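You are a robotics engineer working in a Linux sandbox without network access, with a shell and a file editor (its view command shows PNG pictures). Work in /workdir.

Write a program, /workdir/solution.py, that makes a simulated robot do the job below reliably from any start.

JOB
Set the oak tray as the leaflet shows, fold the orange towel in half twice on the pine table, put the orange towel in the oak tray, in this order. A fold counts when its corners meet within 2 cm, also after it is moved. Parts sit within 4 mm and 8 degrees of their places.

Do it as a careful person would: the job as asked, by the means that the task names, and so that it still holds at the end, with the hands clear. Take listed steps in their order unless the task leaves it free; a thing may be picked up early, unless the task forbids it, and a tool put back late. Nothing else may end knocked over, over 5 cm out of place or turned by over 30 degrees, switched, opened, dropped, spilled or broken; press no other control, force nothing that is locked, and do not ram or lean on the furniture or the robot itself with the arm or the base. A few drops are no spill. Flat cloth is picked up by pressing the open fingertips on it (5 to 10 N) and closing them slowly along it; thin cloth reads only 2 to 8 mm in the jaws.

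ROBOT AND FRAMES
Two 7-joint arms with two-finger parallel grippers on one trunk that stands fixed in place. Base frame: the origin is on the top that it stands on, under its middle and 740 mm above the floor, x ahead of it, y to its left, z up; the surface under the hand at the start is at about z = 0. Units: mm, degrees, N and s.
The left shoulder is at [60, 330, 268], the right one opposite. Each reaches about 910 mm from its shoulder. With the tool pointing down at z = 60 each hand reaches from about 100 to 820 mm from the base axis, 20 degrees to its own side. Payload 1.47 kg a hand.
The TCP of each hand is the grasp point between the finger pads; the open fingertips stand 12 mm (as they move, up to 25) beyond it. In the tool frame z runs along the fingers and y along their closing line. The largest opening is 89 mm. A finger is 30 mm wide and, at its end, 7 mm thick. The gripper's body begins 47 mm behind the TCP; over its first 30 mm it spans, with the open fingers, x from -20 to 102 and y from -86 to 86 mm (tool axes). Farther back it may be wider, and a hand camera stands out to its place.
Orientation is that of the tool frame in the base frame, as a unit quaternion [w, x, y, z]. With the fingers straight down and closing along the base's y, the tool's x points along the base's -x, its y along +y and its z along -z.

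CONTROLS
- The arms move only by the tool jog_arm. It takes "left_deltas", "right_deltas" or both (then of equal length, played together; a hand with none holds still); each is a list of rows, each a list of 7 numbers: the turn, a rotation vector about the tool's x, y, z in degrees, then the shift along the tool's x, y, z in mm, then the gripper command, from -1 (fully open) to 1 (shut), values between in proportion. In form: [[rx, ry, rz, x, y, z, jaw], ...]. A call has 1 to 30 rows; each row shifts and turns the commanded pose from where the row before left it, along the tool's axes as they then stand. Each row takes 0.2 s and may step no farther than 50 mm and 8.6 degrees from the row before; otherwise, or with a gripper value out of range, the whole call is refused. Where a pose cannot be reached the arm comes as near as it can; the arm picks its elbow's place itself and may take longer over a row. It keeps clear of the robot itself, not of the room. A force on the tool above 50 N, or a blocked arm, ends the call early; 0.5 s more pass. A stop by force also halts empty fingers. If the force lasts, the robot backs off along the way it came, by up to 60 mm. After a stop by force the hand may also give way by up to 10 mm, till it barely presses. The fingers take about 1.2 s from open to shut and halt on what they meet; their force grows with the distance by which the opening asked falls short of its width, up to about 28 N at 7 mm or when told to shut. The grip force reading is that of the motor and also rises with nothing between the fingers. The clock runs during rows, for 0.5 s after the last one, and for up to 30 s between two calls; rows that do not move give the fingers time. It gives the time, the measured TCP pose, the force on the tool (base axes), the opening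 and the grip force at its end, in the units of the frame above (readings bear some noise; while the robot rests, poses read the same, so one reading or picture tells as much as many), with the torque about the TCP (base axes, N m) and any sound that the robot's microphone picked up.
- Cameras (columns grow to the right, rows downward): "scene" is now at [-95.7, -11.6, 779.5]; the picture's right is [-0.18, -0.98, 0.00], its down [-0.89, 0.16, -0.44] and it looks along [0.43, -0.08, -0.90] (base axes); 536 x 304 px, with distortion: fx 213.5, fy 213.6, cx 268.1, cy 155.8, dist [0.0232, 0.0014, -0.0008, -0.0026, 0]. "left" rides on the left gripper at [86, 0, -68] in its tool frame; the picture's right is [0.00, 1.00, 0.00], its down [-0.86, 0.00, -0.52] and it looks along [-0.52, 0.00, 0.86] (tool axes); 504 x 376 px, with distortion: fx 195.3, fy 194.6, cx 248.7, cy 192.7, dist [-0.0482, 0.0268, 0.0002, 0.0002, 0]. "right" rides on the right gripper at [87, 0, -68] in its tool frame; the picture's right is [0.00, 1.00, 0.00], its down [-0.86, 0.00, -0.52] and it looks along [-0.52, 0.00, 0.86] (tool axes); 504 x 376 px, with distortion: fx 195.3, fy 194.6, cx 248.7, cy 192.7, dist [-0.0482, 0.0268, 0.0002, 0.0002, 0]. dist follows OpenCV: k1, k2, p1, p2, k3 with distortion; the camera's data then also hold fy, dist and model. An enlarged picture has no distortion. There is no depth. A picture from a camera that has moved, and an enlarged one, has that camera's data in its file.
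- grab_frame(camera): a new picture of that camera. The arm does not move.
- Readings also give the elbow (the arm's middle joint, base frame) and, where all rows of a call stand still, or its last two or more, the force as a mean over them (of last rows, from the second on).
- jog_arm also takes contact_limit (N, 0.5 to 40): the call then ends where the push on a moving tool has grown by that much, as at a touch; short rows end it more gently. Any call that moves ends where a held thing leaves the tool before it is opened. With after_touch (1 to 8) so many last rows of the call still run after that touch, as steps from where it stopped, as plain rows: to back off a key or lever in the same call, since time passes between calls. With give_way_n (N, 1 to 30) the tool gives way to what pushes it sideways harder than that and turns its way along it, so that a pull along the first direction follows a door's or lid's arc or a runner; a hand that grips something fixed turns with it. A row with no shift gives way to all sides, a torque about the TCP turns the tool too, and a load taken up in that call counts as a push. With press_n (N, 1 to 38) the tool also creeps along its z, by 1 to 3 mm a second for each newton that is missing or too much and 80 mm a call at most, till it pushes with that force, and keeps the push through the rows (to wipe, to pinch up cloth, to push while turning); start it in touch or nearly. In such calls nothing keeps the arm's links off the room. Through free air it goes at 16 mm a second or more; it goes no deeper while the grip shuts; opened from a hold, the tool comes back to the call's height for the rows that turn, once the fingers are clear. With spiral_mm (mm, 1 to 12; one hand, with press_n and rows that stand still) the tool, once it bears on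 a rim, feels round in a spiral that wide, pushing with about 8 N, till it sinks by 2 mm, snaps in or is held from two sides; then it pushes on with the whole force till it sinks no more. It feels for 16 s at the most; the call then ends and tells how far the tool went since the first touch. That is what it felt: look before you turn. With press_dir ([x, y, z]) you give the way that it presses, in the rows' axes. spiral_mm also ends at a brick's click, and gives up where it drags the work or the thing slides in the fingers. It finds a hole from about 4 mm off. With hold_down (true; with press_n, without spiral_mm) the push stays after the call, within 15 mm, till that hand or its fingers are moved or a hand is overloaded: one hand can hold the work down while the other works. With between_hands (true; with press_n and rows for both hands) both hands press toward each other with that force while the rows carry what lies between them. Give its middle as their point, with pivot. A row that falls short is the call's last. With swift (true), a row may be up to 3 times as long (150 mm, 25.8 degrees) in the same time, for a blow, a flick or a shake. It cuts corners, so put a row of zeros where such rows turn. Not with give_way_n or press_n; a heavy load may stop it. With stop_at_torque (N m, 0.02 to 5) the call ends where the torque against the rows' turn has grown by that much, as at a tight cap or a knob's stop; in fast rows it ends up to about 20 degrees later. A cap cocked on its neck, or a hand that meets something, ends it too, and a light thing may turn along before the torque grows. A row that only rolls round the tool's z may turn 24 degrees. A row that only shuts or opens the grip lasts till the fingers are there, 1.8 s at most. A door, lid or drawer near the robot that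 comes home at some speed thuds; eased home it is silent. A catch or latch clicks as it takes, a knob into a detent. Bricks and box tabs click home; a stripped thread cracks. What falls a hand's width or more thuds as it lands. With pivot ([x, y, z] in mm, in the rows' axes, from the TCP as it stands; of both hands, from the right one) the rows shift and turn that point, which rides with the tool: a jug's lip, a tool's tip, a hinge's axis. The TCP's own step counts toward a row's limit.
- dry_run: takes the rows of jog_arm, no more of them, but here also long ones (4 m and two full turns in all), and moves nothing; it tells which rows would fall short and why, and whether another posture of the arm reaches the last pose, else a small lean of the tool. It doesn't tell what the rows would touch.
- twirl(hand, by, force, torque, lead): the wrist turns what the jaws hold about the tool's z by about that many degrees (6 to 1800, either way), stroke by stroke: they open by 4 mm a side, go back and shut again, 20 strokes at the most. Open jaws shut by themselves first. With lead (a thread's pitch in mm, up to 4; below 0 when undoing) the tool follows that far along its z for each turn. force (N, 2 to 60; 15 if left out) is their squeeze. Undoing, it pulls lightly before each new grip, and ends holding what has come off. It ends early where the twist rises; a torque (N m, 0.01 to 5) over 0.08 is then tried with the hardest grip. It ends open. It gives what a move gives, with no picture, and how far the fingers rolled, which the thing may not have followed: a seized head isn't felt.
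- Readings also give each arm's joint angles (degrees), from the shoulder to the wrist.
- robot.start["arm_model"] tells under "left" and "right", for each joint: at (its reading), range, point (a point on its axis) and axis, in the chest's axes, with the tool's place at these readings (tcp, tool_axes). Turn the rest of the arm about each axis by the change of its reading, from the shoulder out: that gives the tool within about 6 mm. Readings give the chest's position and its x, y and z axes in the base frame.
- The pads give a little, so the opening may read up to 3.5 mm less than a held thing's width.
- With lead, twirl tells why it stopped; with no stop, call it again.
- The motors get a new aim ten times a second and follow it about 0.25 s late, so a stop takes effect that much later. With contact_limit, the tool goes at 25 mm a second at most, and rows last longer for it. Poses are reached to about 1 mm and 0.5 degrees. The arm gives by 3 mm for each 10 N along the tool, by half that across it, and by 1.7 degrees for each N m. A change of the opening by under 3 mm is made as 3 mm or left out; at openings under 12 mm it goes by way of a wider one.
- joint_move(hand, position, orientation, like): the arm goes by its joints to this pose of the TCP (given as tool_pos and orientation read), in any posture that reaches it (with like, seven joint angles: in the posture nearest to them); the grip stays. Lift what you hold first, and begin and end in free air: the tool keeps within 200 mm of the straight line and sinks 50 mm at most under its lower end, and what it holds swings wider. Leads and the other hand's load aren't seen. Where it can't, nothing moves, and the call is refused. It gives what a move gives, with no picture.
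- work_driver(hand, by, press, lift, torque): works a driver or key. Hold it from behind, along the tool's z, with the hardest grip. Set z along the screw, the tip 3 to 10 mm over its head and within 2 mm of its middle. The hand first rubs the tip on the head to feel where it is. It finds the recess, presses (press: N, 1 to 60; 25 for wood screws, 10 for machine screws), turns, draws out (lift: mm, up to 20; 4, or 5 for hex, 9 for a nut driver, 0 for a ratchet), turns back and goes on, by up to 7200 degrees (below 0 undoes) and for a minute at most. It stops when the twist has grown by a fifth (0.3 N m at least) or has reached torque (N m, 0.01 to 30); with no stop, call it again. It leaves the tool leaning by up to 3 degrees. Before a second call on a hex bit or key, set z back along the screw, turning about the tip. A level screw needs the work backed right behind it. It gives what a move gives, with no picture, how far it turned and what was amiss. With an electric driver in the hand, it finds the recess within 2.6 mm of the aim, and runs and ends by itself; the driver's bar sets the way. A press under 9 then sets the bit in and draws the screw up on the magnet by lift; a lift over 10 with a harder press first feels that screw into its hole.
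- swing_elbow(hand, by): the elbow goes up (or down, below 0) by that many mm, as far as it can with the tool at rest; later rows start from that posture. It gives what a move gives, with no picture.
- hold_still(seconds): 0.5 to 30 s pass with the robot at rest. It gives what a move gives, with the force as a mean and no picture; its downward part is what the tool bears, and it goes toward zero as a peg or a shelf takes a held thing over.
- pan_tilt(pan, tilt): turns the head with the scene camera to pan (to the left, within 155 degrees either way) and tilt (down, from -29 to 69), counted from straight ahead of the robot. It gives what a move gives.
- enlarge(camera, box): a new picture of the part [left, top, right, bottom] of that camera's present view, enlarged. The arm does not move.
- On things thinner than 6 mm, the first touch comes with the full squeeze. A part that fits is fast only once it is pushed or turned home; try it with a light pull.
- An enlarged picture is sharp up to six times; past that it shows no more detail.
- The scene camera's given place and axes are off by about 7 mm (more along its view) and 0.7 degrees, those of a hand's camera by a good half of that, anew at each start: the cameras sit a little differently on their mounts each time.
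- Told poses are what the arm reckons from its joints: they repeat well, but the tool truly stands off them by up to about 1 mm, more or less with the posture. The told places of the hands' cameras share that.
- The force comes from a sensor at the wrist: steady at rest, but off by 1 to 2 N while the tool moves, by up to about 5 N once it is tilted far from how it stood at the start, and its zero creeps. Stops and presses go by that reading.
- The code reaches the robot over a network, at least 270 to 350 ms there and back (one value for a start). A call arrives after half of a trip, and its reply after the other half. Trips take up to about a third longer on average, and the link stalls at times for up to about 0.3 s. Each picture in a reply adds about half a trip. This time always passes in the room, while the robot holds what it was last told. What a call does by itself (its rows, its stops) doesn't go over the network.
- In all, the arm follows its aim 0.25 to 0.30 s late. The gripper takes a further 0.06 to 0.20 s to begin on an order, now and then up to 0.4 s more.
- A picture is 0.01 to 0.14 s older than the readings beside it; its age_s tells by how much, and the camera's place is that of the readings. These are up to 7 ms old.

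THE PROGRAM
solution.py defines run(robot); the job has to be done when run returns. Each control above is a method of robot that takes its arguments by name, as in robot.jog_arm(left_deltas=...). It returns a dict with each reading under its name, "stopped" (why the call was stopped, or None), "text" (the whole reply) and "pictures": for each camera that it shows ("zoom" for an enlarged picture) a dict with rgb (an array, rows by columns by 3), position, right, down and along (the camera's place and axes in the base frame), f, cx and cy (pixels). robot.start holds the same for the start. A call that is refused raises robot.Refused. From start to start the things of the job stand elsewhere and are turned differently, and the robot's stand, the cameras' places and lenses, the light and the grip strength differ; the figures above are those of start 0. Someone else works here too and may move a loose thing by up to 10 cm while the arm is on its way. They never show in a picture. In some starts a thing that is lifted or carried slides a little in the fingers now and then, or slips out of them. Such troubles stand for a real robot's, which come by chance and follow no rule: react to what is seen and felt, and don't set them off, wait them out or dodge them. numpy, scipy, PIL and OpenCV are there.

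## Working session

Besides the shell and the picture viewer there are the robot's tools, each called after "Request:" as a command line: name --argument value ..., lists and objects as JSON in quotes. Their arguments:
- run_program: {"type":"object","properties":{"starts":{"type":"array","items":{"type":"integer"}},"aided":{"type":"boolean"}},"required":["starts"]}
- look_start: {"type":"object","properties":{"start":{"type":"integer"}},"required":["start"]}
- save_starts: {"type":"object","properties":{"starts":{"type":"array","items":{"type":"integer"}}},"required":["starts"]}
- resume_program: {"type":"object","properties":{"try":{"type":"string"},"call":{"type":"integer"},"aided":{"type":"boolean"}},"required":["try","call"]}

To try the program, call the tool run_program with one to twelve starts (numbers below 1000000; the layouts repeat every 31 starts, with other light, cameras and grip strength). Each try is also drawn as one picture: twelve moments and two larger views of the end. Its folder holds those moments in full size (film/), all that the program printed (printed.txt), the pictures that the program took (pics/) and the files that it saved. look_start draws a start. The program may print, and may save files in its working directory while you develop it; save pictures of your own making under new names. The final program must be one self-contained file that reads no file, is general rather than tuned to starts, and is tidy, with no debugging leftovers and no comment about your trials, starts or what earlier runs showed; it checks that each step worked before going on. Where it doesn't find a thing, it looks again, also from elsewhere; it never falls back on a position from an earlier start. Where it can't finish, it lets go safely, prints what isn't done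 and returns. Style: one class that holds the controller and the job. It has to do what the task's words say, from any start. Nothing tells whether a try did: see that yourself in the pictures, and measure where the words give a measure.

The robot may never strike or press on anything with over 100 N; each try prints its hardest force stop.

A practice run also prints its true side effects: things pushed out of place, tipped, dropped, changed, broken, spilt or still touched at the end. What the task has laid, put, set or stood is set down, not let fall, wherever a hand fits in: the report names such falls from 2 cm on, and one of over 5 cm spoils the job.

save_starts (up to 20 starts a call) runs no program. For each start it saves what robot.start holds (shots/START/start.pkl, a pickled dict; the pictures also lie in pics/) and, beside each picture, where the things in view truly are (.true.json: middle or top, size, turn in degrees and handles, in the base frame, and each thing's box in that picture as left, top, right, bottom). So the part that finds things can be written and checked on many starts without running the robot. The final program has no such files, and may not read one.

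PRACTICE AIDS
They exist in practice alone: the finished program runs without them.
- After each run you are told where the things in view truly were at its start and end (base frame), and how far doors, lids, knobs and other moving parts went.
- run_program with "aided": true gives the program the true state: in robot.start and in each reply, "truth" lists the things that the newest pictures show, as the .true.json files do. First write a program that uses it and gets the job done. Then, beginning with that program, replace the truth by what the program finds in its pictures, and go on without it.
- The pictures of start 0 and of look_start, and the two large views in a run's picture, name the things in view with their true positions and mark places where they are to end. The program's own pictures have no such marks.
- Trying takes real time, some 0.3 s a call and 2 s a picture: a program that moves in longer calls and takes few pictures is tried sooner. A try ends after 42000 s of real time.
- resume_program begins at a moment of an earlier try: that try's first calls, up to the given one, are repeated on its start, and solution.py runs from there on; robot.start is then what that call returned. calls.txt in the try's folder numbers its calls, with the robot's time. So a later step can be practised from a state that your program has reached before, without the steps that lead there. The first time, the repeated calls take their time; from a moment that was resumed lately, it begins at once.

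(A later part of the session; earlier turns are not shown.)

```bash
cd /workdir; cat src/2_cloth.py src/3_arm.py src/4_control.py; cat dev/trace.py
```

```text
def cloth_patch(redness, share):
    """The largest patch that is redder than wood, cut off at a share of its own redness: its mask and its border."""
    level, mask, border = 0.52, np.zeros(redness.shape, bool), np.zeros((1, 2), np.int32)
    for _ in range(2):
        loops = cv2.findContours(cv2.morphologyEx(np.uint8(redness > level), cv2.MORPH_OPEN, np.ones((3, 3))),
                                 cv2.RETR_EXTERNAL, cv2.CHAIN_APPROX_NONE)[0]
        if loops:
            border = max(loops, key=cv2.contourArea)[:, 0]
            mask = cv2.fillPoly(np.zeros(redness.shape, np.uint8), [border], 1) > 0
            level = share * np.median(redness[mask])
    return mask, border


class Outline:
    """The border of the towel on a level, where all views that show a spot agree on its colour."""
    SPOTS = np.stack(np.meshgrid(np.arange(250, 800, 1.5), np.arange(-560, 660, 1.5), 0.0, indexing="ij"), -1)[:, :, 0]

    def __init__(self, views, height, allowed, share=0.54):
        pixels = [view.project(self.SPOTS + height * UP) for view in views]
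        seen = np.array([sample(view.clear, px) for view, px in zip(views, pixels)]) > 0
        redness = np.where(seen, [sample(view.redness(), px) for view, px in zip(views, pixels)], 9).min(0)
        mask, border = cloth_patch(redness * (seen.any(0) & allowed), share)
        self.inside, self.area = self.SPOTS[::3, ::3][mask[::3, ::3]], 1.5 ** 2 * mask.sum()
        if self.area < 4000:
            raise Setback("the towel is not to be seen")
        loop = gaussian_filter1d(self.SPOTS[border[:, 1], border[:, 0]], 1.2, axis=0, mode="wrap")
        self.points = along_loop(loop, int(norm(np.roll(loop, 1, 0) - loop).sum() / 2) + 1)[0]
        self.middle = (self.points.min(0) + self.points.max(0)) / 2

    def tips(self):
        """The corners, sharpest first: each one's point, the direction into the cloth, and its angle."""
        back, ahead = (unit(np.roll(self.points, shift, 0) - self.points) for shift in (14, -14))
        angles = np.where(np.cross(ahead, back)[:, 2] > 0, angle_between(ahead, back), 180)
        sharp = np.flatnonzero((angles < 135) & (angles == minimum_filter1d(angles, 25, mode="wrap")))
        return [(self.points[i], bearing(ahead[i] + back[i]), angles[i]) for i in sharp[np.argsort(angles[sharp])]]

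    def frame(self, along):
        """The pose and half sizes of the rectangle round the cloth, its x axis the long side nearest to `along`."""
        middle, sides, angle = cv2.minAreaRect(np.float32(self.points[:, :2]))
        angle = along + wrap(angle + 90 * (sides[1] > sides[0]) - along, 180)
        return (at(middle, 0), rot(UP * angle)), np.array([max(sides), min(sides)]) / 2

    def section(self, pose, low, high):
        """Where the two sides of the cloth cross the y axis of a pose, on average over a stretch of its x axis."""
        x, y, _ = within(pose, self.points).T
        sides = [y[(x > low) & (x < high) & (y * side > 0)] for side in (-1, 1)]
        return np.array([np.median(side) if len(side) else 0 for side in sides])


def lowest_corner(views):
    """The lowest point of a hanging cloth, where the lines of sight to it meet, and by how much they miss."""
    eyes, crossers = [], []
    for view in views:
        rays = view.sight(cloth_patch(view.redness() * view.clear, 0.56)[1]) @ view.pose[1].T
        slopes = rays[:, 2] / np.maximum(rays @ unit(at(view.pose[1][:, 2], 0)), 0.05)
        ray = unit(rays[slopes < slopes.min() + 0.008].mean(0))
        eyes.append(view.pose[0])
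        crossers.append(np.eye(3) - np.outer(ray, ray))
    point = np.linalg.lstsq(np.concatenate(crossers), np.concatenate([c @ e for c, e in zip(crossers, eyes)]))[0]
    return point, max(norm(c @ (point - e)) for c, e in zip(crossers, eyes))


# ---------------------------------------------------------------- arm kinematics

class Arm:
    """One arm's kinematics, worked out for many postures (rows of joint angles) at once."""

    def __init__(self, hand, model):
        self.hand = hand
        self.zero, self.range, self.points, self.axes, self.tcp = (
            np.array(model[key], float) for key in ("at", "range", "point", "axis", "tcp"))
        self.range[[3, 5], 0] = 25, 3  # a straighter elbow or wrist is too near its singularity
        self.range[1, 1] = 36  # beyond it the elbow can no longer be swung outward
        self.tool_axes = np.array(model["tool_axes"]).T
        self.leaflet = np.array([[0.0, 0.0, -1e4]])

    def forward(self, postures):
        turn, shift, points, axes = np.eye(3)[None].repeat(len(postures), 0), SHOULDER[self.hand] * UP, [], []
        for point, axis, change in zip(self.points, self.axes, (postures - self.zero).T):
            points.append(turn @ point + shift)
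            axes.append(turn @ axis)
            turn = turn @ rot(change[:, None] * axis)
            shift = points[-1] - turn @ point
        return turn @ self.tcp + shift, turn @ self.tool_axes, np.stack(points, 1), np.stack(axes, 1)

    def reach(self, postures, pose, rounds):
        """The least joint changes toward a pose, as the robot's own controller makes them, and what is left."""
        postures = postures.copy()
        for _ in range(rounds):
            tcp, tool, points, axes = self.forward(postures)
            miss = np.c_[pose[0] - tcp, rotvec(pose[1] @ tool.transpose(0, 2, 1))]
            rates = np.concatenate([np.radians(np.cross(axes, tcp[:, None] - points)), axes], 2)
            step = (rates @ np.linalg.solve(rates.transpose(0, 2, 1) @ rates + 1e-3 * np.eye(6), miss[..., None]))[..., 0]
            postures += step / np.maximum(1, abs(step).max(1, keepdims=True) / 25)
        return postures, abs(miss).max(1)

    def postures(self, pose):
        out = bearing(pose[0] - SHOULDER[self.hand])
        roll = SIDE[self.hand] * wrap(out - split(pose[1])[0])
        seeds = np.array([[first, second, 0.8 * wrap(SIDE[self.hand] * out - first), 100, fifth, 50, roll - fifth]
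                          for first in range(10, 171, 10) for second in (-85, -35, 40) for fifth in (-80, 0, 80)], float)
        found, miss = self.reach(seeds, pose, 16)
        found = wrap(found[miss < 0.5])
        found = found[(found[:, 0] > 0) & (self.margin(found) > 0)]
        return found[np.unique(np.round(found / 4), axis=0, return_index=True)[1]]

    def room(self, postures):
        """The least margin to the leaflet or the table."""
        tcp, tool, points, axes = self.forward(postures)
        along, inward = SIDE[self.hand] * axes[:, 2], SIDE[self.hand] * axes[:, 1]
        sheet = (self.leaflet - points[0, 0]).T
        a, b, c = along @ sheet, inward @ sheet, np.cross(along, inward) @ sheet
        upper_arm = np.sqrt((a - a.clip(0, 290)) ** 2 + (b - b.clip(0, 85)) ** 2 + c ** 2).min(1) - 62
        links = np.stack([points[:, 3], points[:, [3, 5]].mean(1), points[:, 5], points[:, 6] - 97 * tool[:, :, 2]], 1)
        forearm = norm(links[:, :, None] - self.leaflet).min((1, 2)) - 75
        wrist = norm((tcp - 130 * tool[:, :, 2])[:, None] - self.leaflet).min(1) - 50
        return np.min([upper_arm, forearm, wrist, links[..., 2].min(1) - 140], 0)

    def margin(self, postures):
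        """The least margin to a joint's stop."""
        return np.minimum(postures - self.range[:, 0], self.range[:, 1] - postures).min(1)

    def rehearse(self, postures, poses):
        """The least room, and the least margin to a joint's stop, on the way through the poses from each posture."""
        margins = []
        for pose in poses:
            postures, miss = self.reach(postures, pose, 3)
            margins.append([self.room(postures), np.where(miss > 3, -miss - 20, self.margin(postures))])
        return np.min(margins, 0)


def coordinates(hand, pose, roll=0.0):
    """A pose as position, heading and lean, the heading unwound to where the wrist can roll."""
    heading, lean = split(pose[1])
    middle = bearing(pose[0] - SHOULDER[hand]) - SIDE[hand] * roll
    return np.r_[pose[0], middle + wrap(heading - middle), lean]


def tracks(starts, paths, step, turn):
    """Each hand's path cut into small steps, the hands passing their waypoints together."""
    rows = {hand: [starts[hand]] for hand in paths}
    for goals in zip(*paths.values()):
        ends = {hand: coordinates(hand, goal) for hand, goal in zip(paths, goals)}
        gaps = [ends[hand] - rows[hand][-1] for hand in paths]
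        count = int(max(max(norm(gap[:3]) / step, (abs(gap[3]) + norm(gap[4:])) / turn) for gap in gaps)) + 1
        for hand in paths:
            rows[hand] += list(np.linspace(rows[hand][-1], ends[hand], count + 1)[1:])
    return {hand: [(row[:3], rot(row[4:]) @ attitude(row[3])) for row in rows[hand]] for hand in paths}


# ---------------------------------------------------------------- controller and job

class Job:
    GRIP_HEIGHT = {"yellow": 4, "pink": 4, "teal": 4, "crock": 6, "cork": 6.5, "dish": 9, "soap": 7}
    HOLDER = {"cork": "crock", "soap": "dish"}
    SEAT_HEIGHT = {"cork": 25.5, "soap": 13}
    SURVEY = {"left": [(450, 300, 300, -135, 0, 0), (540, 320, 240, -90, 30, -20), (470, 260, 250, -45, 0, 0),
                       (480, 200, 210, -10, 28, -90), (500, 330, 230, 10, 22, 150), (480, 420, 280, -60, 20, 30),
                       (450, 500, 300, -90, 0, 0)],
              "right": [(450, -260, 300, 135, 0, 0), (580, -250, 240, 90, 30, 0), (520, -240, 230, 45, 0, 0),
                        (430, -270, 230, 0, 22, 180), (450, -110, 230, 0, 0, 0), (430, 80, 220, -15, 25, 110),
                        (520, -20, 230, -60, 0, 0)]}

    def __init__(self, robot):
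        self.robot, self.last = robot, robot.start
        self.arms = {hand: Arm(hand, robot.start["arm_model"][hand]) for hand in SIDE}
        self.opening = {hand: FULL_OPEN for hand in SIDE}
        self.mount = {camera: np.zeros(6) for camera in ("scene", *SIDE)}
        self.lens = {hand: View(robot.start["pictures"][hand], np.zeros(6)) for hand in SIDE}
        for hand, lens in self.lens.items():
            lens.pose = compose(inverse(self.pose(hand)), lens.told)
        self.where, self.match, self.set, self.held = {}, {}, [], None
        self.cloth = np.zeros((0, 3))

    # ------------------------------------------------------------ moving

    def call(self, control, **arguments):
        reply = getattr(self.robot, control)(**arguments)
        if "left_tool_pos" in reply:
            self.last = reply
        if self.held:
            name, hand, hold = self.held
            if "left the tool" in reply["text"] or self.width(hand) < 12:
                self.held = None
            else:
                self.where[name] = compose(self.pose(hand), inverse(hold))
        return reply

    def pose(self, hand):
        w, *vector = self.last[hand + "_orientation"]
        return np.array(self.last[hand + "_tool_pos"], float), Rotation.from_quat([*vector, w]).as_matrix()

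    def width(self, hand):
        return self.last[hand + "_width"]

    def joints(self, hand):
        return np.array([self.last[hand + "_joint angles"]], float)

    def here(self, hand):
        return coordinates(hand, self.pose(hand), self.joints(hand)[0, 6])

    def jaw(self, hand):
        return float(1 - 2 * min(self.opening[hand] / FULL_OPEN, 1))

    def transit(self, hand, legs, end, sway):
        """The room of the arm and the hand while the joints turn from posture to posture, for many such ways."""
        arm, start = self.arms[hand], self.pose(hand)
        corners = np.r_[np.concatenate(hand_pieces(self.width(hand))), [[102, 0, -47]]]
        floor = min(placed(start, corners)[:, 2].min(), placed(end, corners)[:, 2].min(), 120) - 25
        margins = []
        for i in range(1, 2 * len(legs) - 2):
            between = (legs[i // 2] + legs[(i + 1) // 2]) / 2
            tcp, tool = arm.forward(between)[:2]
            margins += [arm.room(between) + 4, tcp[:, 2] + (tool[:, 2] @ corners.T).min(1) - floor,
                        sway + 10 - norm(tcp - start[0] - i / (2 * len(legs) - 2) * (end[0] - start[0])),
                        tcp[:, 2] - min(start[0][2], end[0][2]) + 45]
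        return np.min(margins, 0)

    def plan(self, hand, path, sway=150):
        """The room that the arm has along a path, and the postures to go through first if the present one won't do.

        The posture may change on the way to the path's start, or beforehand with the tool at rest.
        """
        arm, now, start = self.arms[hand], self.joints(hand), self.pose(hand)
        best = arm.rehearse(now, tracks({hand: self.here(hand)}, {hand: path}, 50, 12)[hand][1:]).min(), []
        for end, *rest in (path, [start, *path]):
            postures = arm.postures(end) if best[0] < 10 else []
            if len(postures):
                legs, change = np.linspace(now, postures, 5), abs(postures - now).max(1)
                if end is start:
                    legs = np.array([arm.reach(leg, start, 6)[0] for leg in legs])
                room = arm.rehearse(postures, tracks({hand: coordinates(hand, end)}, {hand: rest}, 50, 12)[hand]).min(0)
                room = np.minimum(room, self.transit(hand, legs, end, sway))
                i = np.argmax(np.minimum(room, 16) - change / 40)
                size = change[i] / 40 if end is start else abs(postures[i, 0] - now[0, 0]) / 80
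                if room[i] > best[0] + 2:
                    best = room[i], legs[[4] if size < 1 else [2, 4] if size < 2 else [1, 2, 3, 4], i]
        return best

    def ready(self, hand, path, sway=150, least=-6):
        """Goes to the start of a path, in a posture from which the arm can follow all of it."""
        room, legs = self.plan(hand, path, sway)
        if room < least:
            raise Setback(f"the {hand} arm has no room for that")
        with contextlib.suppress(self.robot.Refused):
            for leg in legs:
                (tcp,), (tool,) = self.arms[hand].forward(leg[None])[:2]
                *vector, w = Rotation.from_matrix(tool).as_quat().tolist()
                self.call("joint_move", hand=hand, position=tcp.tolist(), orientation=[w, *vector], like=leg.tolist())
        self.move(hand, path[0])

    def follow(self, paths, step=45, **options):
        """Moves the hands through their waypoints. With a contact limit, tells whether something was touched."""
        rows = {}
        for hand, poses in tracks({hand: self.here(hand) for hand in paths}, paths, step, 8).items():
            arm, now = self.arms[hand], self.joints(hand)
            if arm.rehearse(now, poses)[0, 0] < min(-12, arm.room(now)[0] - 5):
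                raise Setback(f"the {hand} arm would run out of room")
            steps = [compose(inverse(a), b) for a, b in zip(poses, poses[1:])]
            rows[hand + "_deltas"] = [np.r_[rotvec(turn), shift, self.jaw(hand)].tolist() for shift, turn in steps]
        for first in range(0, len(steps), 30):
            reply = self.call("jog_arm", **{key: value[first:first + 30] for key, value in rows.items()}, **options)
< truncated lines 265-310 >
...e not in ignore:
                gaps.append(SHAPES[name].distance(pose, points).min())
        if len(self.cloth):
            gaps.append(np.maximum(KDTree(self.cloth[:, :2]).query(points[:, :2])[0], points[:, 2] - 80).min() + 2)
        return min(gaps)

    # ------------------------------------------------------------ looking

    def view_of(self, camera, picture):
        pieces = [placed(self.pose(camera), piece) for piece in hand_pieces(self.width(camera))] if camera in SIDE else []
        return View(picture, self.mount[camera], pieces)

    def look(self, camera):
        return self.view_of(camera, self.call("grab_frame", camera=camera)["pictures"][camera])

    def close_up(self, hand, point, radius):
        lens = self.lens[hand]
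        corners = within(self.pose(hand), point) + box((-radius, radius), (-radius, radius), [0]) @ lens.pose[1].T
        pixels = np.int32(np.clip(lens.project(corners), 0, np.array(lens.clear.shape[::-1]) - 1))
        if np.ptp(pixels, axis=0).min() < 40:
            return self.look(hand)
        reply = self.call("enlarge", camera=hand, box=np.r_[pixels.min(0), pixels.max(0)].tolist())
        return self.view_of(hand, reply["pictures"]["zoom"])

    def survey(self):
        """Looks the table over with both hands, calibrates their cameras and finds everything."""
        views = {hand: [self.look(hand)] for hand in SIDE}
        self.follow({hand: [(at(self.pose(hand)[0] * [0.9, 1, 1], 300), self.pose(hand)[1])] for hand in SIDE})
        for stops in zip(*self.SURVEY.values()):
            self.follow({hand: [(np.array(stop[:3], float), attitude(*stop[3:]))] for hand, stop in zip(SIDE, stops)})
            for hand in SIDE:
                views[hand].append(self.look(hand))
        for hand in SIDE:
            self.mount[hand] = calibrate(views[hand])
            for view in views[hand]:
                view.remount(self.mount[hand])
        for name in ("leaflet", "tray", "board", *PARTS):
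            self.where[name] = search(name, views["right"][2:] + views["left"][3:5], self.open_table(name))[1]
        self.cloth = Outline(views["left"][1:4], 12, self.bare_table()).inside
        sheet = [(94 - z * 145 / 265, y, z) for z, count in ((265, 22), (200, 8), (130, 8), (60, 8))
                 for y in np.linspace(-210, 210, count)]
        for arm in self.arms.values():
            arm.leaflet = placed(self.where["leaflet"], sheet)

    def open_table(self, name):
        if name == "leaflet":
            return GRID[..., 0] < 320
        x, y, _ = np.moveaxis(within(self.where["leaflet"], GRID), -1, 0)
        in_reach = np.min([norm(GRID - at(shoulder, 0)) for shoulder in SHOULDER.values()], 0) < 690
        return ((x > 105) | (abs(y) > 220)) & (abs(GRID[..., 0] - 450) < 270) & in_reach

    def bare_table(self):
        """The spots of an outline that are not on the tray or the board, whose wood is nearly the towel's colour."""
        return np.all([SHAPES[name].distance(self.where[name], Outline.SPOTS + 4 * UP) > 5 for name in ("tray", "board")], 0)

    def find_again(self, name, tried):
        """Looks the whole table over for a thing that is not at the spots tried."""
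        self.park("left")
        self.rise("right", 200)
        views = []
        for stop in self.SURVEY["right"][1:]:
            self.ready("right", [(np.array(stop[:3], float), attitude(*stop[3:]))])
            views.append(self.look("right"))
        untried = np.all([norm(GRID - at(point, 0)) > 35 for point in tried], 0)
        self.where[name] = search(name, views, self.open_table(name) & untried)[1]

    def focus(self, name):
        """The point to look at: a part's middle, or the tray's next empty well."""
        if name in PARTS:
            return np.minimum(self.where[name][0], [np.inf, np.inf, 55])
        empty = [(80, 0.8 * well[1], WELL_TOP) for part, well in WELLS.items() if part not in self.set]
        return placed(self.where[name], (empty + [(50, 0, WELL_TOP)])[0])

    def view_on(self, hand, name):
        """A close view of a thing, less what the parts in the hand or in the tray cover."""
        view = self.close_up(hand, self.focus(name), 75 if name in PARTS else 300 if self.held or "dish" in self.set else 150)
        for part in self.set * (name == "tray") + list(self.held[:1] if self.held else ()):
            view.hide(placed(self.where[part], SHAPES[part].points))
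        return view

    def still_there(self, hand, name):
        view, before = self.view_on(hand, name), self.where[name]
        if name in PARTS:
            score, pose = refine(SHAPES[name], [view], before, [3, 3, 0], [0, 0, 4])
        else:
            score, pose = locate(name, [view], before, self.open_table(name))
        across = np.cross(pose[0] - before[0], unit(before[0] - view.pose[0]))
        return score > 0.45 * self.match[name] and norm(across) < (4 if name in PARTS else 6)

    def keep_track(self, views, but):
        """Follows loose parts that someone has moved, so that the hands keep clear of them."""
        for name in set(BRIGHT_PARTS) - {but, *self.set, self.held and self.held[0]}:
            points = placed(self.where[name], 0.7 * SHAPES[name].points)[None]
            in_sight = [view for view in views if sample(view.clear, view.project(points)).all()]
            if in_sight and colour_vote(SHAPES[name].colour, in_sight, points).mean() < 0.1:
                score, pose = search(name, views, self.open_table(name) & (norm(GRID - at(points[0, 0], 0)) < 125))
                if score > 0.25:
                    self.where[name] = pose

    def inspect(self, name):
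        """Measures a thing from opposite sides, and searches for it if it has gone."""
        tried, height = [], 210 if name == "tray" and "dish" in self.set else 150
        for attempt in range(6):
            middle, paths = self.focus(name), {}
            for hand in ("right", "left")[:1 + (name in PARTS)]:
                out = bearing(middle - SHOULDER[hand]) / 2 + 25 * (attempt % 2)
                headings = sorted((out - 75, out + 75), key=lambda heading: abs(heading - self.here(hand)[3]))
                paths[hand] = [(at(middle, height) + 15 * toward(heading), attitude(heading)) for heading in headings]
            hand = self.held[1] if self.held else max(paths, key=lambda hand: min(self.plan(hand, paths[hand])[0], 4))
            self.park(other(hand))
            self.rise(hand, 150)
            self.ready(hand, paths[hand])
            views, wide = [self.view_on(hand, name)], [self.look(hand)]
            self.move(hand, paths[hand][1])
            views.append(self.view_on(hand, name))
            self.keep_track(wide + [self.look(hand)], name)
            score, pose = locate(name, views, self.where[name], self.open_table(name))
            if score > 0.32 - 0.01 * attempt:
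                self.where[name], self.match[name] = pose, score
                if norm(self.focus(name) - middle) < 30:
                    return views
            elif attempt % 2:
                tried.append(middle)
                self.find_again(name, tried)
        raise Setback(f"the {name} is not to be seen")


# ---- dev-only tracing
import json, time, pickle, os, traceback
_N={'yellow':'yellow miniature','pink':'pink miniature','teal':'teal miniature','crock':'stoneware crock','cork':'wide cork','dish':'china dish','soap':'olive soap tablet','tray':'oak tray','board':'toiletries board','leaflet':'oak tray leaflet'}
_S={'job':None,'truth':{},'n':0,'depth':0}
def _f(a):
    if isinstance(a,tuple) and len(a)==2 and getattr(a[1],'shape',0)==(3,3): return f"({_f(a[0])} y{bearing(a[1][:,0]):.0f} t{angle_between(a[1][:,2],UP):.0f})"
    if isinstance(a,np.ndarray): return '['+','.join(_f(x) for x in a)+']' if a.size<13 else '..'
    if isinstance(a,(list,tuple)): return '['+','.join(_f(x) for x in a)+']' if len(a)<8 else '..'
    if isinstance(a,dict): return '{'+','.join(f'{k}:{_f(x)}' for k,x in a.items())+'}'
    if isinstance(a,(float,np.floating)): return ('%.2f'%a if abs(a)<1 else '%.1f'%a if abs(a)<30 else '%.0f'%a).replace('0.','.',int(abs(a)<1))
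    return str(a) if isinstance(a,(str,int,bool,np.bool_,np.integer,type(None))) else '_'
def say(*a):
    with open('say.txt','a') as f: print(f"#{_S['n']}",*map(_f,a),file=f)
def _err(name,pose):
    t=_S['truth'].get(_N[name])
    return t and ('err',(pose[0]-t['centre'])[:2+(name in PARTS)].round(1),'' if SHAPES[name].round else wrap(bearing(pose[1][:,0])-t['yaw'],90),t['tilt'])
def towel(tag=''):
    t=_S['truth'].get('orange towel')
    if t: k=np.array(t['own_corners']); say('TOWEL',tag,k.astype(int),t['lies_open'],'top',int(t['top_z']),'d',[int(norm(k[i]-k[j])) for i,j in ((0,1),(1,2),(2,3),(3,0),(0,2),(1,3))]); return k
_call=Job.call
def _logged(self,name,**kw):
    _S['job']=self
    try: r=_call(self,name,**kw)
    except self.robot.Refused as e: _S['n']+=1; say('REFUSED',name,str(e)[:200]); raise
    _S['n']+=1
    _S['truth'].update({t['name']:t for t in r.get('truth',[]) if 'top' not in t})
    with open('log.jsonl','a') as f: f.write(json.dumps({'call':name,'n':_S['n'],'camera':kw.get('camera'),'mount':self.mount,**{k:v for k,v in r.items() if k not in ('pictures','text')}},default=lambda a:a.tolist())+'\n')
    pickle.dump((_S['n'],dict({k:v for k,v in self.__dict__.items() if k not in ('robot','last','arms','lens')},cloth=np.int16(self.cloth[::3]),sheet=np.float32(self.arms['left'].leaflet))),open('states.pkl','ab'))
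    extra=[l[:130] for l in r['text'].split('\n') if not l.startswith(('time_s','left_','right_','chest','head pan','taken','hardest','stops so')) and 'joints allow' not in l and 'times; it' not in l and 'as much as was asked' not in l]
    if extra: say('TEXT',name,extra)
    if 'contact_limit' in kw and r['stopped'] or 'press_n' in kw: h='left' if 'left_deltas' in kw else 'right'; say('touch',h[0],str(r[h+'_tool_pos']),r[h+'_force'])
    return r
Job.call=_logged
def _wrap(owner,name,after):
    fn=owner[name] if isinstance(owner,dict) else getattr(owner,name,None)
    if fn is None: return
    def w(*a,**k):
        _S['depth']+=isinstance(owner,dict)
        try: r=fn(*a,**k)
        finally: _S['depth']-=isinstance(owner,dict)
        if not _S['depth']: after(r,*a)
        return r
    owner.__setitem__(name,w) if isinstance(owner,dict) else setattr(owner,name,w)
_name=lambda sh:[k for k,v in SHAPES.items() if v is sh][0]
def _draw(tag,sh,views,pose):
    v=views[-1]; im=v.rgb[:,:,::-1].copy(); im[v.clear==0]=im[v.clear==0]//4*3+np.uint8([60,0,0])
    for q in v.project(sh.outline(pose,v.pose[0],120)[0]): cv2.circle(im,tuple(int(x) for x in q*16),20,(0,0,255),-1,cv2.LINE_AA,4)
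    cv2.imwrite(f"o{_S['n']:03d}_{tag}_{_name(sh)}.jpg",im)
for _k in ('search','locate'): _wrap(globals(),_k,lambda r,n,v,*a:(say('search' if len(v)>1 else 'refine',n,r[0],r[1],*(_err(n,r[1]) or ())),_draw('search',SHAPES[n],v,r[1])))
_wrap(globals(),'refine',lambda r,sh,v,p,*a:(say('refine',_name(sh),r[0],r[1][0]-p[0],angle_between(r[1][1][:,2],p[1][:,2]),*(_err(_name(sh),r[1]) or ())),_draw('refine',sh,v,r[1])))
_wrap(globals(),'colour_vote',lambda r,c,v,p:len(p)==1 and r.mean()<.2 and say('vote',r.mean(),p.mean(1)[0]))
_wrap(globals(),'calibrate',lambda r,v:say('calib',r))
_wrap(Job,'choose',lambda r,s,n,*a:say('choose',n,r[0],compose(s.where[n],r[1]),r[2],compose(r[3],r[1])))
_wrap(Job,'grip',lambda r,s,hs,w:w==0 and say('grip',*[(h[0],s.width(h),s.last[h+'_gripper_force']) for h in hs]))
_wrap(Job,'seated',lambda r,s,n:say('seated',n,r,compose(inverse(s.seat(n)),s.where[n])))
_wrap(Job,'inspect_tray',lambda r,s:say('tray',s.where['tray'],*(_err('tray',s.where['tray']) or ())))
_ready=Job.ready
def _r(self,hand,path,sway=150,**k):
    room,p=self.plan(hand,path,sway)
    if room<6: say('TIGHT',hand,room,path[0])
    _ready(self,hand,path,sway,**k)
Job.ready=_r
_init=Setback.__init__
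def _sb(self,m):
    say('SETBACK',m[:110]); _init(self,m); _S[m]=_S.get(m,0)+1
    if _S[m]>_S.get('max',2): raise RuntimeError('dev stop')
Setback.__init__=_sb
def save(j,tag): pickle.dump({k:v for k,v in j.__dict__.items() if k in ('mount','where','opening')},open(f"state_{tag}.pkl",'wb')); say('SAVED',tag)
def guarded(main):
    def run(robot):
        try: main(robot)
        except Setback: pass
        except Exception: say('CRASH '+traceback.format_exc()[-500:] if 'dev stop' not in traceback.format_exc()[-12:] else 'DEV STOP')
    return run
def boot(robot):
    import base64,zlib
    robot.start['pictures']={h:robot.grab_frame(camera=h)['pictures'][h] for h in SIDE}; _S['n']+=2
    for h in SIDE: open('log.jsonl','a').write(json.dumps({'call':'grab_frame','n':1+(h=='right'),'camera':h,**{k:v for k,v in robot.start.items() if k.startswith(('left_','right_'))}})+'\n')
    j=Job(robot); j.look('scene')
    if _STATE:
        st=pickle.loads(zlib.decompress(base64.b64decode(_STATE)))
        for a in j.arms.values(): a.leaflet=st['sheet']
        j.__dict__.update(st)
    else:
        for n,full in _N.items():
            t=_S['truth'].get(full)
            if t: j.where[n]=(np.array(t['centre'])*[1,1,n in PARTS],rot(UP*(t['yaw']-90*(n in('board','leaflet')))))
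    return j
def _corners():
    t=_S['truth'].get('orange towel'); return np.array(t['own_corners']) if t else np.zeros((4,3))
_oi=Outline.__init__
def _o(self,views,height,*a,**k):
    _oi(self,views,height,*a,**k); K=_corners(); lo=np.r_[self.points.min(0)[:2]-25]; hi=self.points.max(0)[:2]+25
    G=np.stack(np.meshgrid(np.arange(hi[0],lo[0],-1.),np.arange(hi[1],lo[1],-1.),float(height),indexing='ij'),-1)[:,:,0]
    im=sample(views[-1].rgb,views[-1].project(G))[:,:,::-1].copy(); P=lambda p:np.int32((hi-p[...,:2])[...,::-1])
    cv2.polylines(im,[P(self.points)],True,(255,0,0),1)
    for i,c in enumerate(K): cv2.circle(im,tuple(P(c).tolist()),2,(0,160,0),-1); cv2.putText(im,str(i),tuple((P(c)+[3,-3]).tolist()),0,.4,(0,120,0),1)
    for p,d,an in self.tips(): cv2.line(im,tuple(P(p).tolist()),tuple(P(p+15*toward(d)).tolist()),(255,255,255),1)
    cv2.imwrite(f"c{_S['n']:03d}.jpg",im); f,h=self.frame(90)
    say('outline',int(self.area/100),2*h,f[0][:2],bearing(f[1][:,0]),'tips',[(int(an),int(norm(K[:,:2]-p[:2]).argmin()),(K[norm(K[:,:2]-p[:2]).argmin()]-p)[:2]@rot(UP*d)[:2,:2]) for p,d,an in self.tips()[:4]]); towel()
Outline.__init__=_o
def _tl(r,views):
    K=_corners(); say('tail',r[0],r[1],'err',r[0]-K[K[:,2].argmin()]); v=views[-1]; im=v.rgb[:,:,::-1].copy(); cv2.polylines(im,[cloth_patch(v.redness()*v.clear,.56)[1]],True,(255,0,0),1)
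    cv2.circle(im,tuple(np.int32(v.project(r[0])).tolist()),3,(0,255,0),1); cv2.imwrite(f"t{_S['n']:03d}.jpg",im)
_wrap(globals(),'lowest_corner',_tl)
_wrap(Job,'take_diagonal',lambda r,s,*a:towel('caught %d'%r))
def clear_table(j):
    j.survey(); j.level_camera(); T=_S['truth']
    for n in PARTS[:4]:
        if j.where[n][0][0]>372 and j.where[n][0][1]>j.lane()-50: j.set_part(n)
    j.park('right')
```

```bash
cd /workdir; cat src/5_tray.py; cat dev/m_tray.py dev/m_t.py
```

```text
    # ------------------------------------------------------------ setting the tray

    def seat(self, name):
        """The pose in which a part is to end."""
        if name in self.HOLDER:
            holder = self.where[self.HOLDER[name]]
            return holder[0] + self.SEAT_HEIGHT[name] * UP, rot(UP * bearing(holder[1][:, 0]))
        height = TRAY_FLOOR + SHAPES[name].rest_height(np.eye(3))
        return compose(self.where["tray"], (at(WELLS[name], height), np.eye(3)))

    def seated(self, name):
        off, turn = compose(inverse(self.seat(name)), self.where[name])
        aligned = SHAPES[name].round or abs(wrap(bearing(turn[:, 0]), 180)) < 6
        centred = norm(off[:2]) < (3 if name == "soap" else 5)
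        down = abs(off[2]) < (4 if name in ("crock", "cork", "dish") else 10)
        return centred and aligned and down and angle_between(turn[:, 2], UP) < 7

    def holds(self, name, pitches):
        """Ways to take a part: the tool's pose in the part's frame, and the part's width between the fingers."""
        shape, axes = SHAPES[name], self.where[name][1]
        level = bearing(axes[2]) if shape.round else 0
        for yaw, pitch in itertools.product(range(0, 360, 15 if shape.round else 90), pitches):
            tool = attitude(level + yaw) @ rot(LEFT * pitch)
            width = np.ptp(shape.points @ tool[:, 1])
            if width < 65 and abs(axes[2] @ tool[:, 1]) < (0.45 if axes[2, 2] > 0.7 else 0.2):
                yield (self.GRIP_HEIGHT[name] * UP - (tip_length(width) - 6) * tool[:, 2], tool), width

    def route(self, grasp, target):
        """Over a part, down to it, up over everything, across and down."""
        return [(at(grasp[0] - 50 * grasp[1][:, 2], 160), grasp[1]), (grasp[0] - 50 * grasp[1][:, 2], grasp[1]), grasp,
                (at(grasp[0], 150), grasp[1]), (at(target[0], 150), target[1]), target]

    def choose(self, name, hands, pitches, goals):
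        """The hand, hold and goal with the most room for the fingers and the arm at both ends."""
        options = []
        for hold, width in self.holds(name, pitches):
            grasp = compose(self.where[name], hold)
            gap = min(self.clearance(placed(grasp, hand_cloud(w)), [name]) for w in (width, width + 16))
            options.append((min(gap, 10) - abs(wrap(split(grasp[1])[0] - 20)) / 90, gap, hold, width, grasp))
        trials = []
        for merit, gap, hold, width, grasp in sorted(options, key=lambda option: -option[0])[:8]:
            ranked, cloud = [], hand_cloud(width + 12)
            for goal in goals:
                target = compose(goal, hold)
                end_gap = self.clearance(placed(target, cloud), [name, self.HOLDER.get(name)])
                turn = norm(rotvec(target[1] @ grasp[1].T))
                ranked.append((merit + min(end_gap, 10) - turn / 120, min(gap, end_gap), hold, width, grasp, goal))
            trials += sorted(ranked, key=lambda trial: -trial[0])[:8]
        best = None
        for _, gap, hold, width, grasp, goal in sorted(trials, key=lambda trial: -trial[0]):
            for hand in hands:
                if best is None or min(3 * gap, 8) > best[0]:
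                    room = min(self.plan(hand, self.route(grasp, compose(goal, hold)))[0], 3 * gap, 8)
                    if best is None or room > best[0]:
                        best = room, hand, hold, width, goal
        if best is None or best[0] < -6:
            raise Setback(f"there is no room to take the {name}")
        return best[1:]

    def fetch(self, name, hand, hold, width, goal):
        """Takes a part and brings it over its goal, no higher than the things in its way call for."""
        route = self.route(compose(self.where[name], hold), compose(goal, hold))
        self.park(other(hand))
        self.opening[hand] = width + 16
        self.ready(hand, route)
        for stage, care in zip(route[1:3], ({}, {"contact_limit": 5})):
            if not self.still_there(hand, name):
                raise Setback(f"the {name} has moved")
            if self.move(hand, stage, **care):
                raise Setback(f"the fingers met something on the way to the {name}")
        self.grip([hand], 0)
        if abs(self.width(hand) + 0.5 - width) > 5:
            raise Setback(f"the jaws did not get the {name}")
        self.held = name, hand, hold
        cloud = np.r_[hand_cloud(width), within(hold, SHAPES[name].points)]
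        for height in range(int(max(route[2][0][2], route[5][0][2])) + 30, 200, 10):
            way = [(at(position, height), axes) for position, axes in route[3:5]]
            poses = tracks({hand: coordinates(hand, way[0])}, {hand: way[1:]}, 15, 8)[hand]
            if self.clearance(np.concatenate([placed(pose, cloud) for pose in poses]), [name]) > 30:
                break
        self.move(hand, *way, step=30)

    def let_go(self, hand, extra=12):
        self.held = None
        self.grip([hand], self.width(hand) + extra)
        self.rise(hand, 160)
        self.opening[hand] = FULL_OPEN

    def free_spots(self, name):
        """Spots on the table that the right hand can reach, the clearest first."""
        spots = [p for p in box(range(420, 640, 20), range(-200, 240, 20), [5]) if norm((p - SHOULDER["right"])[:2]) < 660]
        spots.sort(key=lambda p: norm(p - [440, np.clip(self.where[name][0][1], 0, 160), 0]))
        return sorted(spots, key=lambda p: -min(self.clearance(p + ring(0, 25), [name], table=False), 20))

    def set_down(self, spot):
        """Lowers the held part onto the table, turned as it is."""
        name, hand, hold = self.held
        axes = self.where[name][1]
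        target = compose((at(spot, SHAPES[name].rest_height(axes)), axes), hold)
        if norm((self.pose(hand)[0] - target[0])[:2]) > 20:
            self.rise(hand, 150)
            self.ready(hand, [(at(target[0], 150), target[1]), target])
        self.move(hand, raised(target, 25), step=30)
        self.move(hand, raised(target, -6), contact_limit=3, step=3)
        self.let_go(hand, 20)

    def stand_up(self, name):
        """Stands a part upright on a free spot of the table, where the right hand can take it."""
        height = SHAPES[name].rest_height(np.eye(3))
        goals = [(at(spot, height), axes) for spot in self.free_spots(name)[:12:2] for axes in turned(45)]
        pitches = (0,) if self.where[name][1][2, 2] > 0.7 else (-65, -45, -35, 35, 45, 65)
        hand, hold, width, goal = self.choose(name, ("right", "left"), pitches, goals)
        self.fetch(name, hand, hold, width, goal)
        self.set_down(goal[0])

    def insert(self, name):
        """Takes an upright part and lowers it into its place, trying spots round about while it lands on a rim."""
        goals = [compose(self.seat(name), (np.zeros(3), axes)) for axes in turned(30 if SHAPES[name].round else 180)]
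        hand, hold, width, goal = self.choose(name, ["right"], [0], goals)
        over_seat = compose(inverse(self.seat(name)), compose(goal, hold))
        self.fetch(name, hand, hold, width, goal)
        if not self.still_there(hand, self.HOLDER.get(name, "tray")):
            self.inspect_tray()
        target = compose(self.seat(name), over_seat)
        self.move(hand, (at(target[0], self.pose(hand)[0][2]), target[1]), raised(target, 32), step=25)
        for radius, angle in [(0, 0), *itertools.product((3, 6), range(0, 360, 60))]:
            aim = target[0] + radius * toward(angle + 10 * radius), target[1]
            if radius:
                lifted = raised(self.pose(hand), 15)
                self.move(hand, lifted, (at(aim[0], lifted[0][2]), aim[1]), step=8)
            self.move(hand, raised(aim, -3), contact_limit=3, step=2.5)
            if self.pose(hand)[0][2] - target[0][2] > 4:
                self.press(hand, 8)
            if name in self.HOLDER or self.pose(hand)[0][2] - target[0][2] < 9.5:
                self.let_go(hand)
                self.where[name] = compose(aim, inverse(hold))
                return
        raise Setback(f"the {name} does not go in")

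    def press_cork(self, hand):
        """Pushes the cork home with the shut fingertips, no harder than it takes."""
        position = self.where["cork"][0]
        home = spot(position, attitude(20), self.seat("crock")[0][2] + self.SEAT_HEIGHT["cork"] + 10.5)
        self.opening[hand] = 8
        self.ready(hand, [raised(home, 70), home])
        self.move(hand, raised(home, 16), step=25)
        self.move(hand, raised(home, -3), contact_limit=3, step=2.5)
        for force in (12, 24, 36):
            self.press(hand, force)
            if self.pose(hand)[0][2] < home[0][2] + 1:
                break
        self.rise(hand, 150)
        self.opening[hand] = FULL_OPEN

    def level_camera(self):
        """The tray lies on the table, so the height at which it is seen is an error of the right camera's mount."""
        views = self.inspect("tray")
        seen = np.array([placed(fit_wells(view, self.where["tray"], WELLS.values(), True), at(WELLS["teal"], 0))
                         for view in views])
        errors = seen - at(seen.mean(0), 0)
        self.mount["right"][:3] -= np.mean([error @ view.told[1] for error, view in zip(errors, views)], 0)

    def inspect_tray(self):
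        """Measures the tray, finely by its empty wells. The parts set in it go along if it has been moved."""
        before = self.where["tray"]
        views = self.inspect("tray")
        level = at(self.where["tray"][0], 0), self.where["tray"][1]
        wells = [well for name, well in WELLS.items() if name not in self.set]
        first, second = (fit_wells(view, level, wells, False) if wells else level for view in views)
        self.where["tray"] = (first[0] + second[0]) / 2, rot(rotvec(second[1] @ first[1].T) / 2) @ first[1]
        if norm(self.where["tray"][0] - before[0]) > 8:
            for name in self.set:
                self.where[name] = compose(self.where["tray"], compose(inverse(before), self.where[name]))
        return views

    def check_tray(self):
        """Whether all parts show in their places; those that don't are to be set anew."""
        views = self.inspect_tray()
        for view in views:
            view.clear[:] = 1
        for name in set(self.set) - set(self.HOLDER.values()):
            points = placed(self.where[name], 0.9 * SHAPES[name].points)
            if colour_vote(SHAPES[name].colour, views, points[None]).mean() < 0.1:
                self.set.remove(name)
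        return len(self.set) == len(PARTS)

    def make_room(self, name):
        """Measures the loose parts near a part anew, and moves one away that is close beside it."""
        gaps = {near: norm(self.where[near][0] - self.where[name][0]) for near in PARTS if near not in (name, *self.set)}
        for near in sorted(gaps, key=gaps.get)[:3]:
            if gaps[near] < 160:
                self.inspect(near)
            if norm(self.where[near][0] - self.where[name][0]) < 60:
                return self.stand_up(near)

    def set_part(self, name):
        setbacks = pressed = 0
        for attempt in range(14):
            try:
                if setbacks >= 2:
                    setbacks = 0
                    self.make_room(name)
                if name in WELLS and attempt == 0:
                    self.inspect_tray()
                self.inspect(name)
                if name in WELLS and attempt and not self.seated(name):
                    self.inspect_tray()
                off, turn = compose(inverse(self.seat(name)), self.where[name])
                in_mouth = name == "cork" and norm(off[:2]) < 5 and turn[2, 2] > 0.97
                if in_mouth and not (pressed and self.seated(name)):
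                    pressed += 1
                    self.press_cork("right")
                elif self.seated(name):
                    return self.set.append(name)
                elif turn[2, 2] < 0.7 or norm((self.where[name][0] - SHOULDER["right"])[:2]) > 690:
                    self.stand_up(name)
                else:
                    self.insert(name)
            except Setback as setback:
                print(f"Trying again: {setback}")
                setbacks += 1
                self.free_hands()
        raise Setback(f"the {name} is not in its place")

    def free_hands(self):
        for free in self.free_spots(self.held[0])[:40:5] if self.held else ():
            with contextlib.suppress(Setback):
                if self.held:
                    self.set_down(free)
        for hand in SIDE:
            if self.opening[hand] < FULL_OPEN:
                self.let_go(hand, 12 * (self.opening[hand] == 0))

    def set_tray(self):
        self.level_camera()
        for _ in range(3):
            for name in PARTS:
                if name not in self.set:
                    self.set_part(name)
            if self.check_tray():
                return
        raise Setback("the parts do not stay in their places")
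@guarded
def run(robot):
    j = Job(robot); j.survey(); j.set_tray(); j.park('right'); j.park('left'); j.look('scene'); save(j,'tray')
_S['max']=6
def fine(j,tag,*more):
    k=_corners(); 
    if tag[-1]=='1':
        P=[(0,3),(1,2)]; P.sort(key=lambda p:k[p[0],1]); far=_S['far']
        say('RESULT',tag,*[(k[a]-k[b])*(1 if a in far else -1) for a,b in P],*more)
    else: say('RESULT',tag,max(norm(a-b) for a in k for b in k),(k-k.mean(0)*[1,1,0])[_S['order']].round().astype(int),*more)
_lv=Job.leave
def _lw(self,hands,width):
    if _S.get('tag'): self.look('scene'); fine(self,'held'+_S.pop('tag'))
    _lv(self,hands,width)
Job.leave=_lw
@guarded
def run(robot):
    j = Job(robot); clear_table(j); say('CLEARED'); y=j.lane()
    for cycle in range(2):
        j.B1,j.B2=8*cycle,0
        try:
            o=j.spread(); k=_corners(); far=np.argsort(k[:,0])[2:].tolist(); _S['far']=far; _S['order']=sorted(range(4),key=lambda i:(k[i,1]>k[:,1].mean(),i in far)); say('FLAT')
            _S['tag']='1'; j.fold_lengthwise(o)
            o=j.see_towel(195,8); f,(l,b)=o.frame(90); fine(j,'fold1',np.ptp(o.section(f,-l,-.6*l)),np.ptp(o.section(f,.6*l,l)))
            _S['tag']='2'; j.fold_across(o); j.cloth=np.array([[570,y+100,0]])
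            o=j.see_towel(100,12,200); fine(j,'fold2')
            j.lay_in_tray(o)
            V=j.look_down('right',placed(j.where['tray'],BAY_MIDDLE),200); Outline(V,15,norm(Outline.SPOTS-j.where['tray'][0])<260,.72)
            fine(j,'end',within(j.where['tray'],_S['truth']['orange towel']['corners'])[:,:2].astype(int)-BAY_MIDDLE[:2])
            if not cycle: j.out_of_tray(); j.cloth=np.array([[570,y+100,0]])
        except Setback:
            _S['tag']=''; j.put_towel_down()
```

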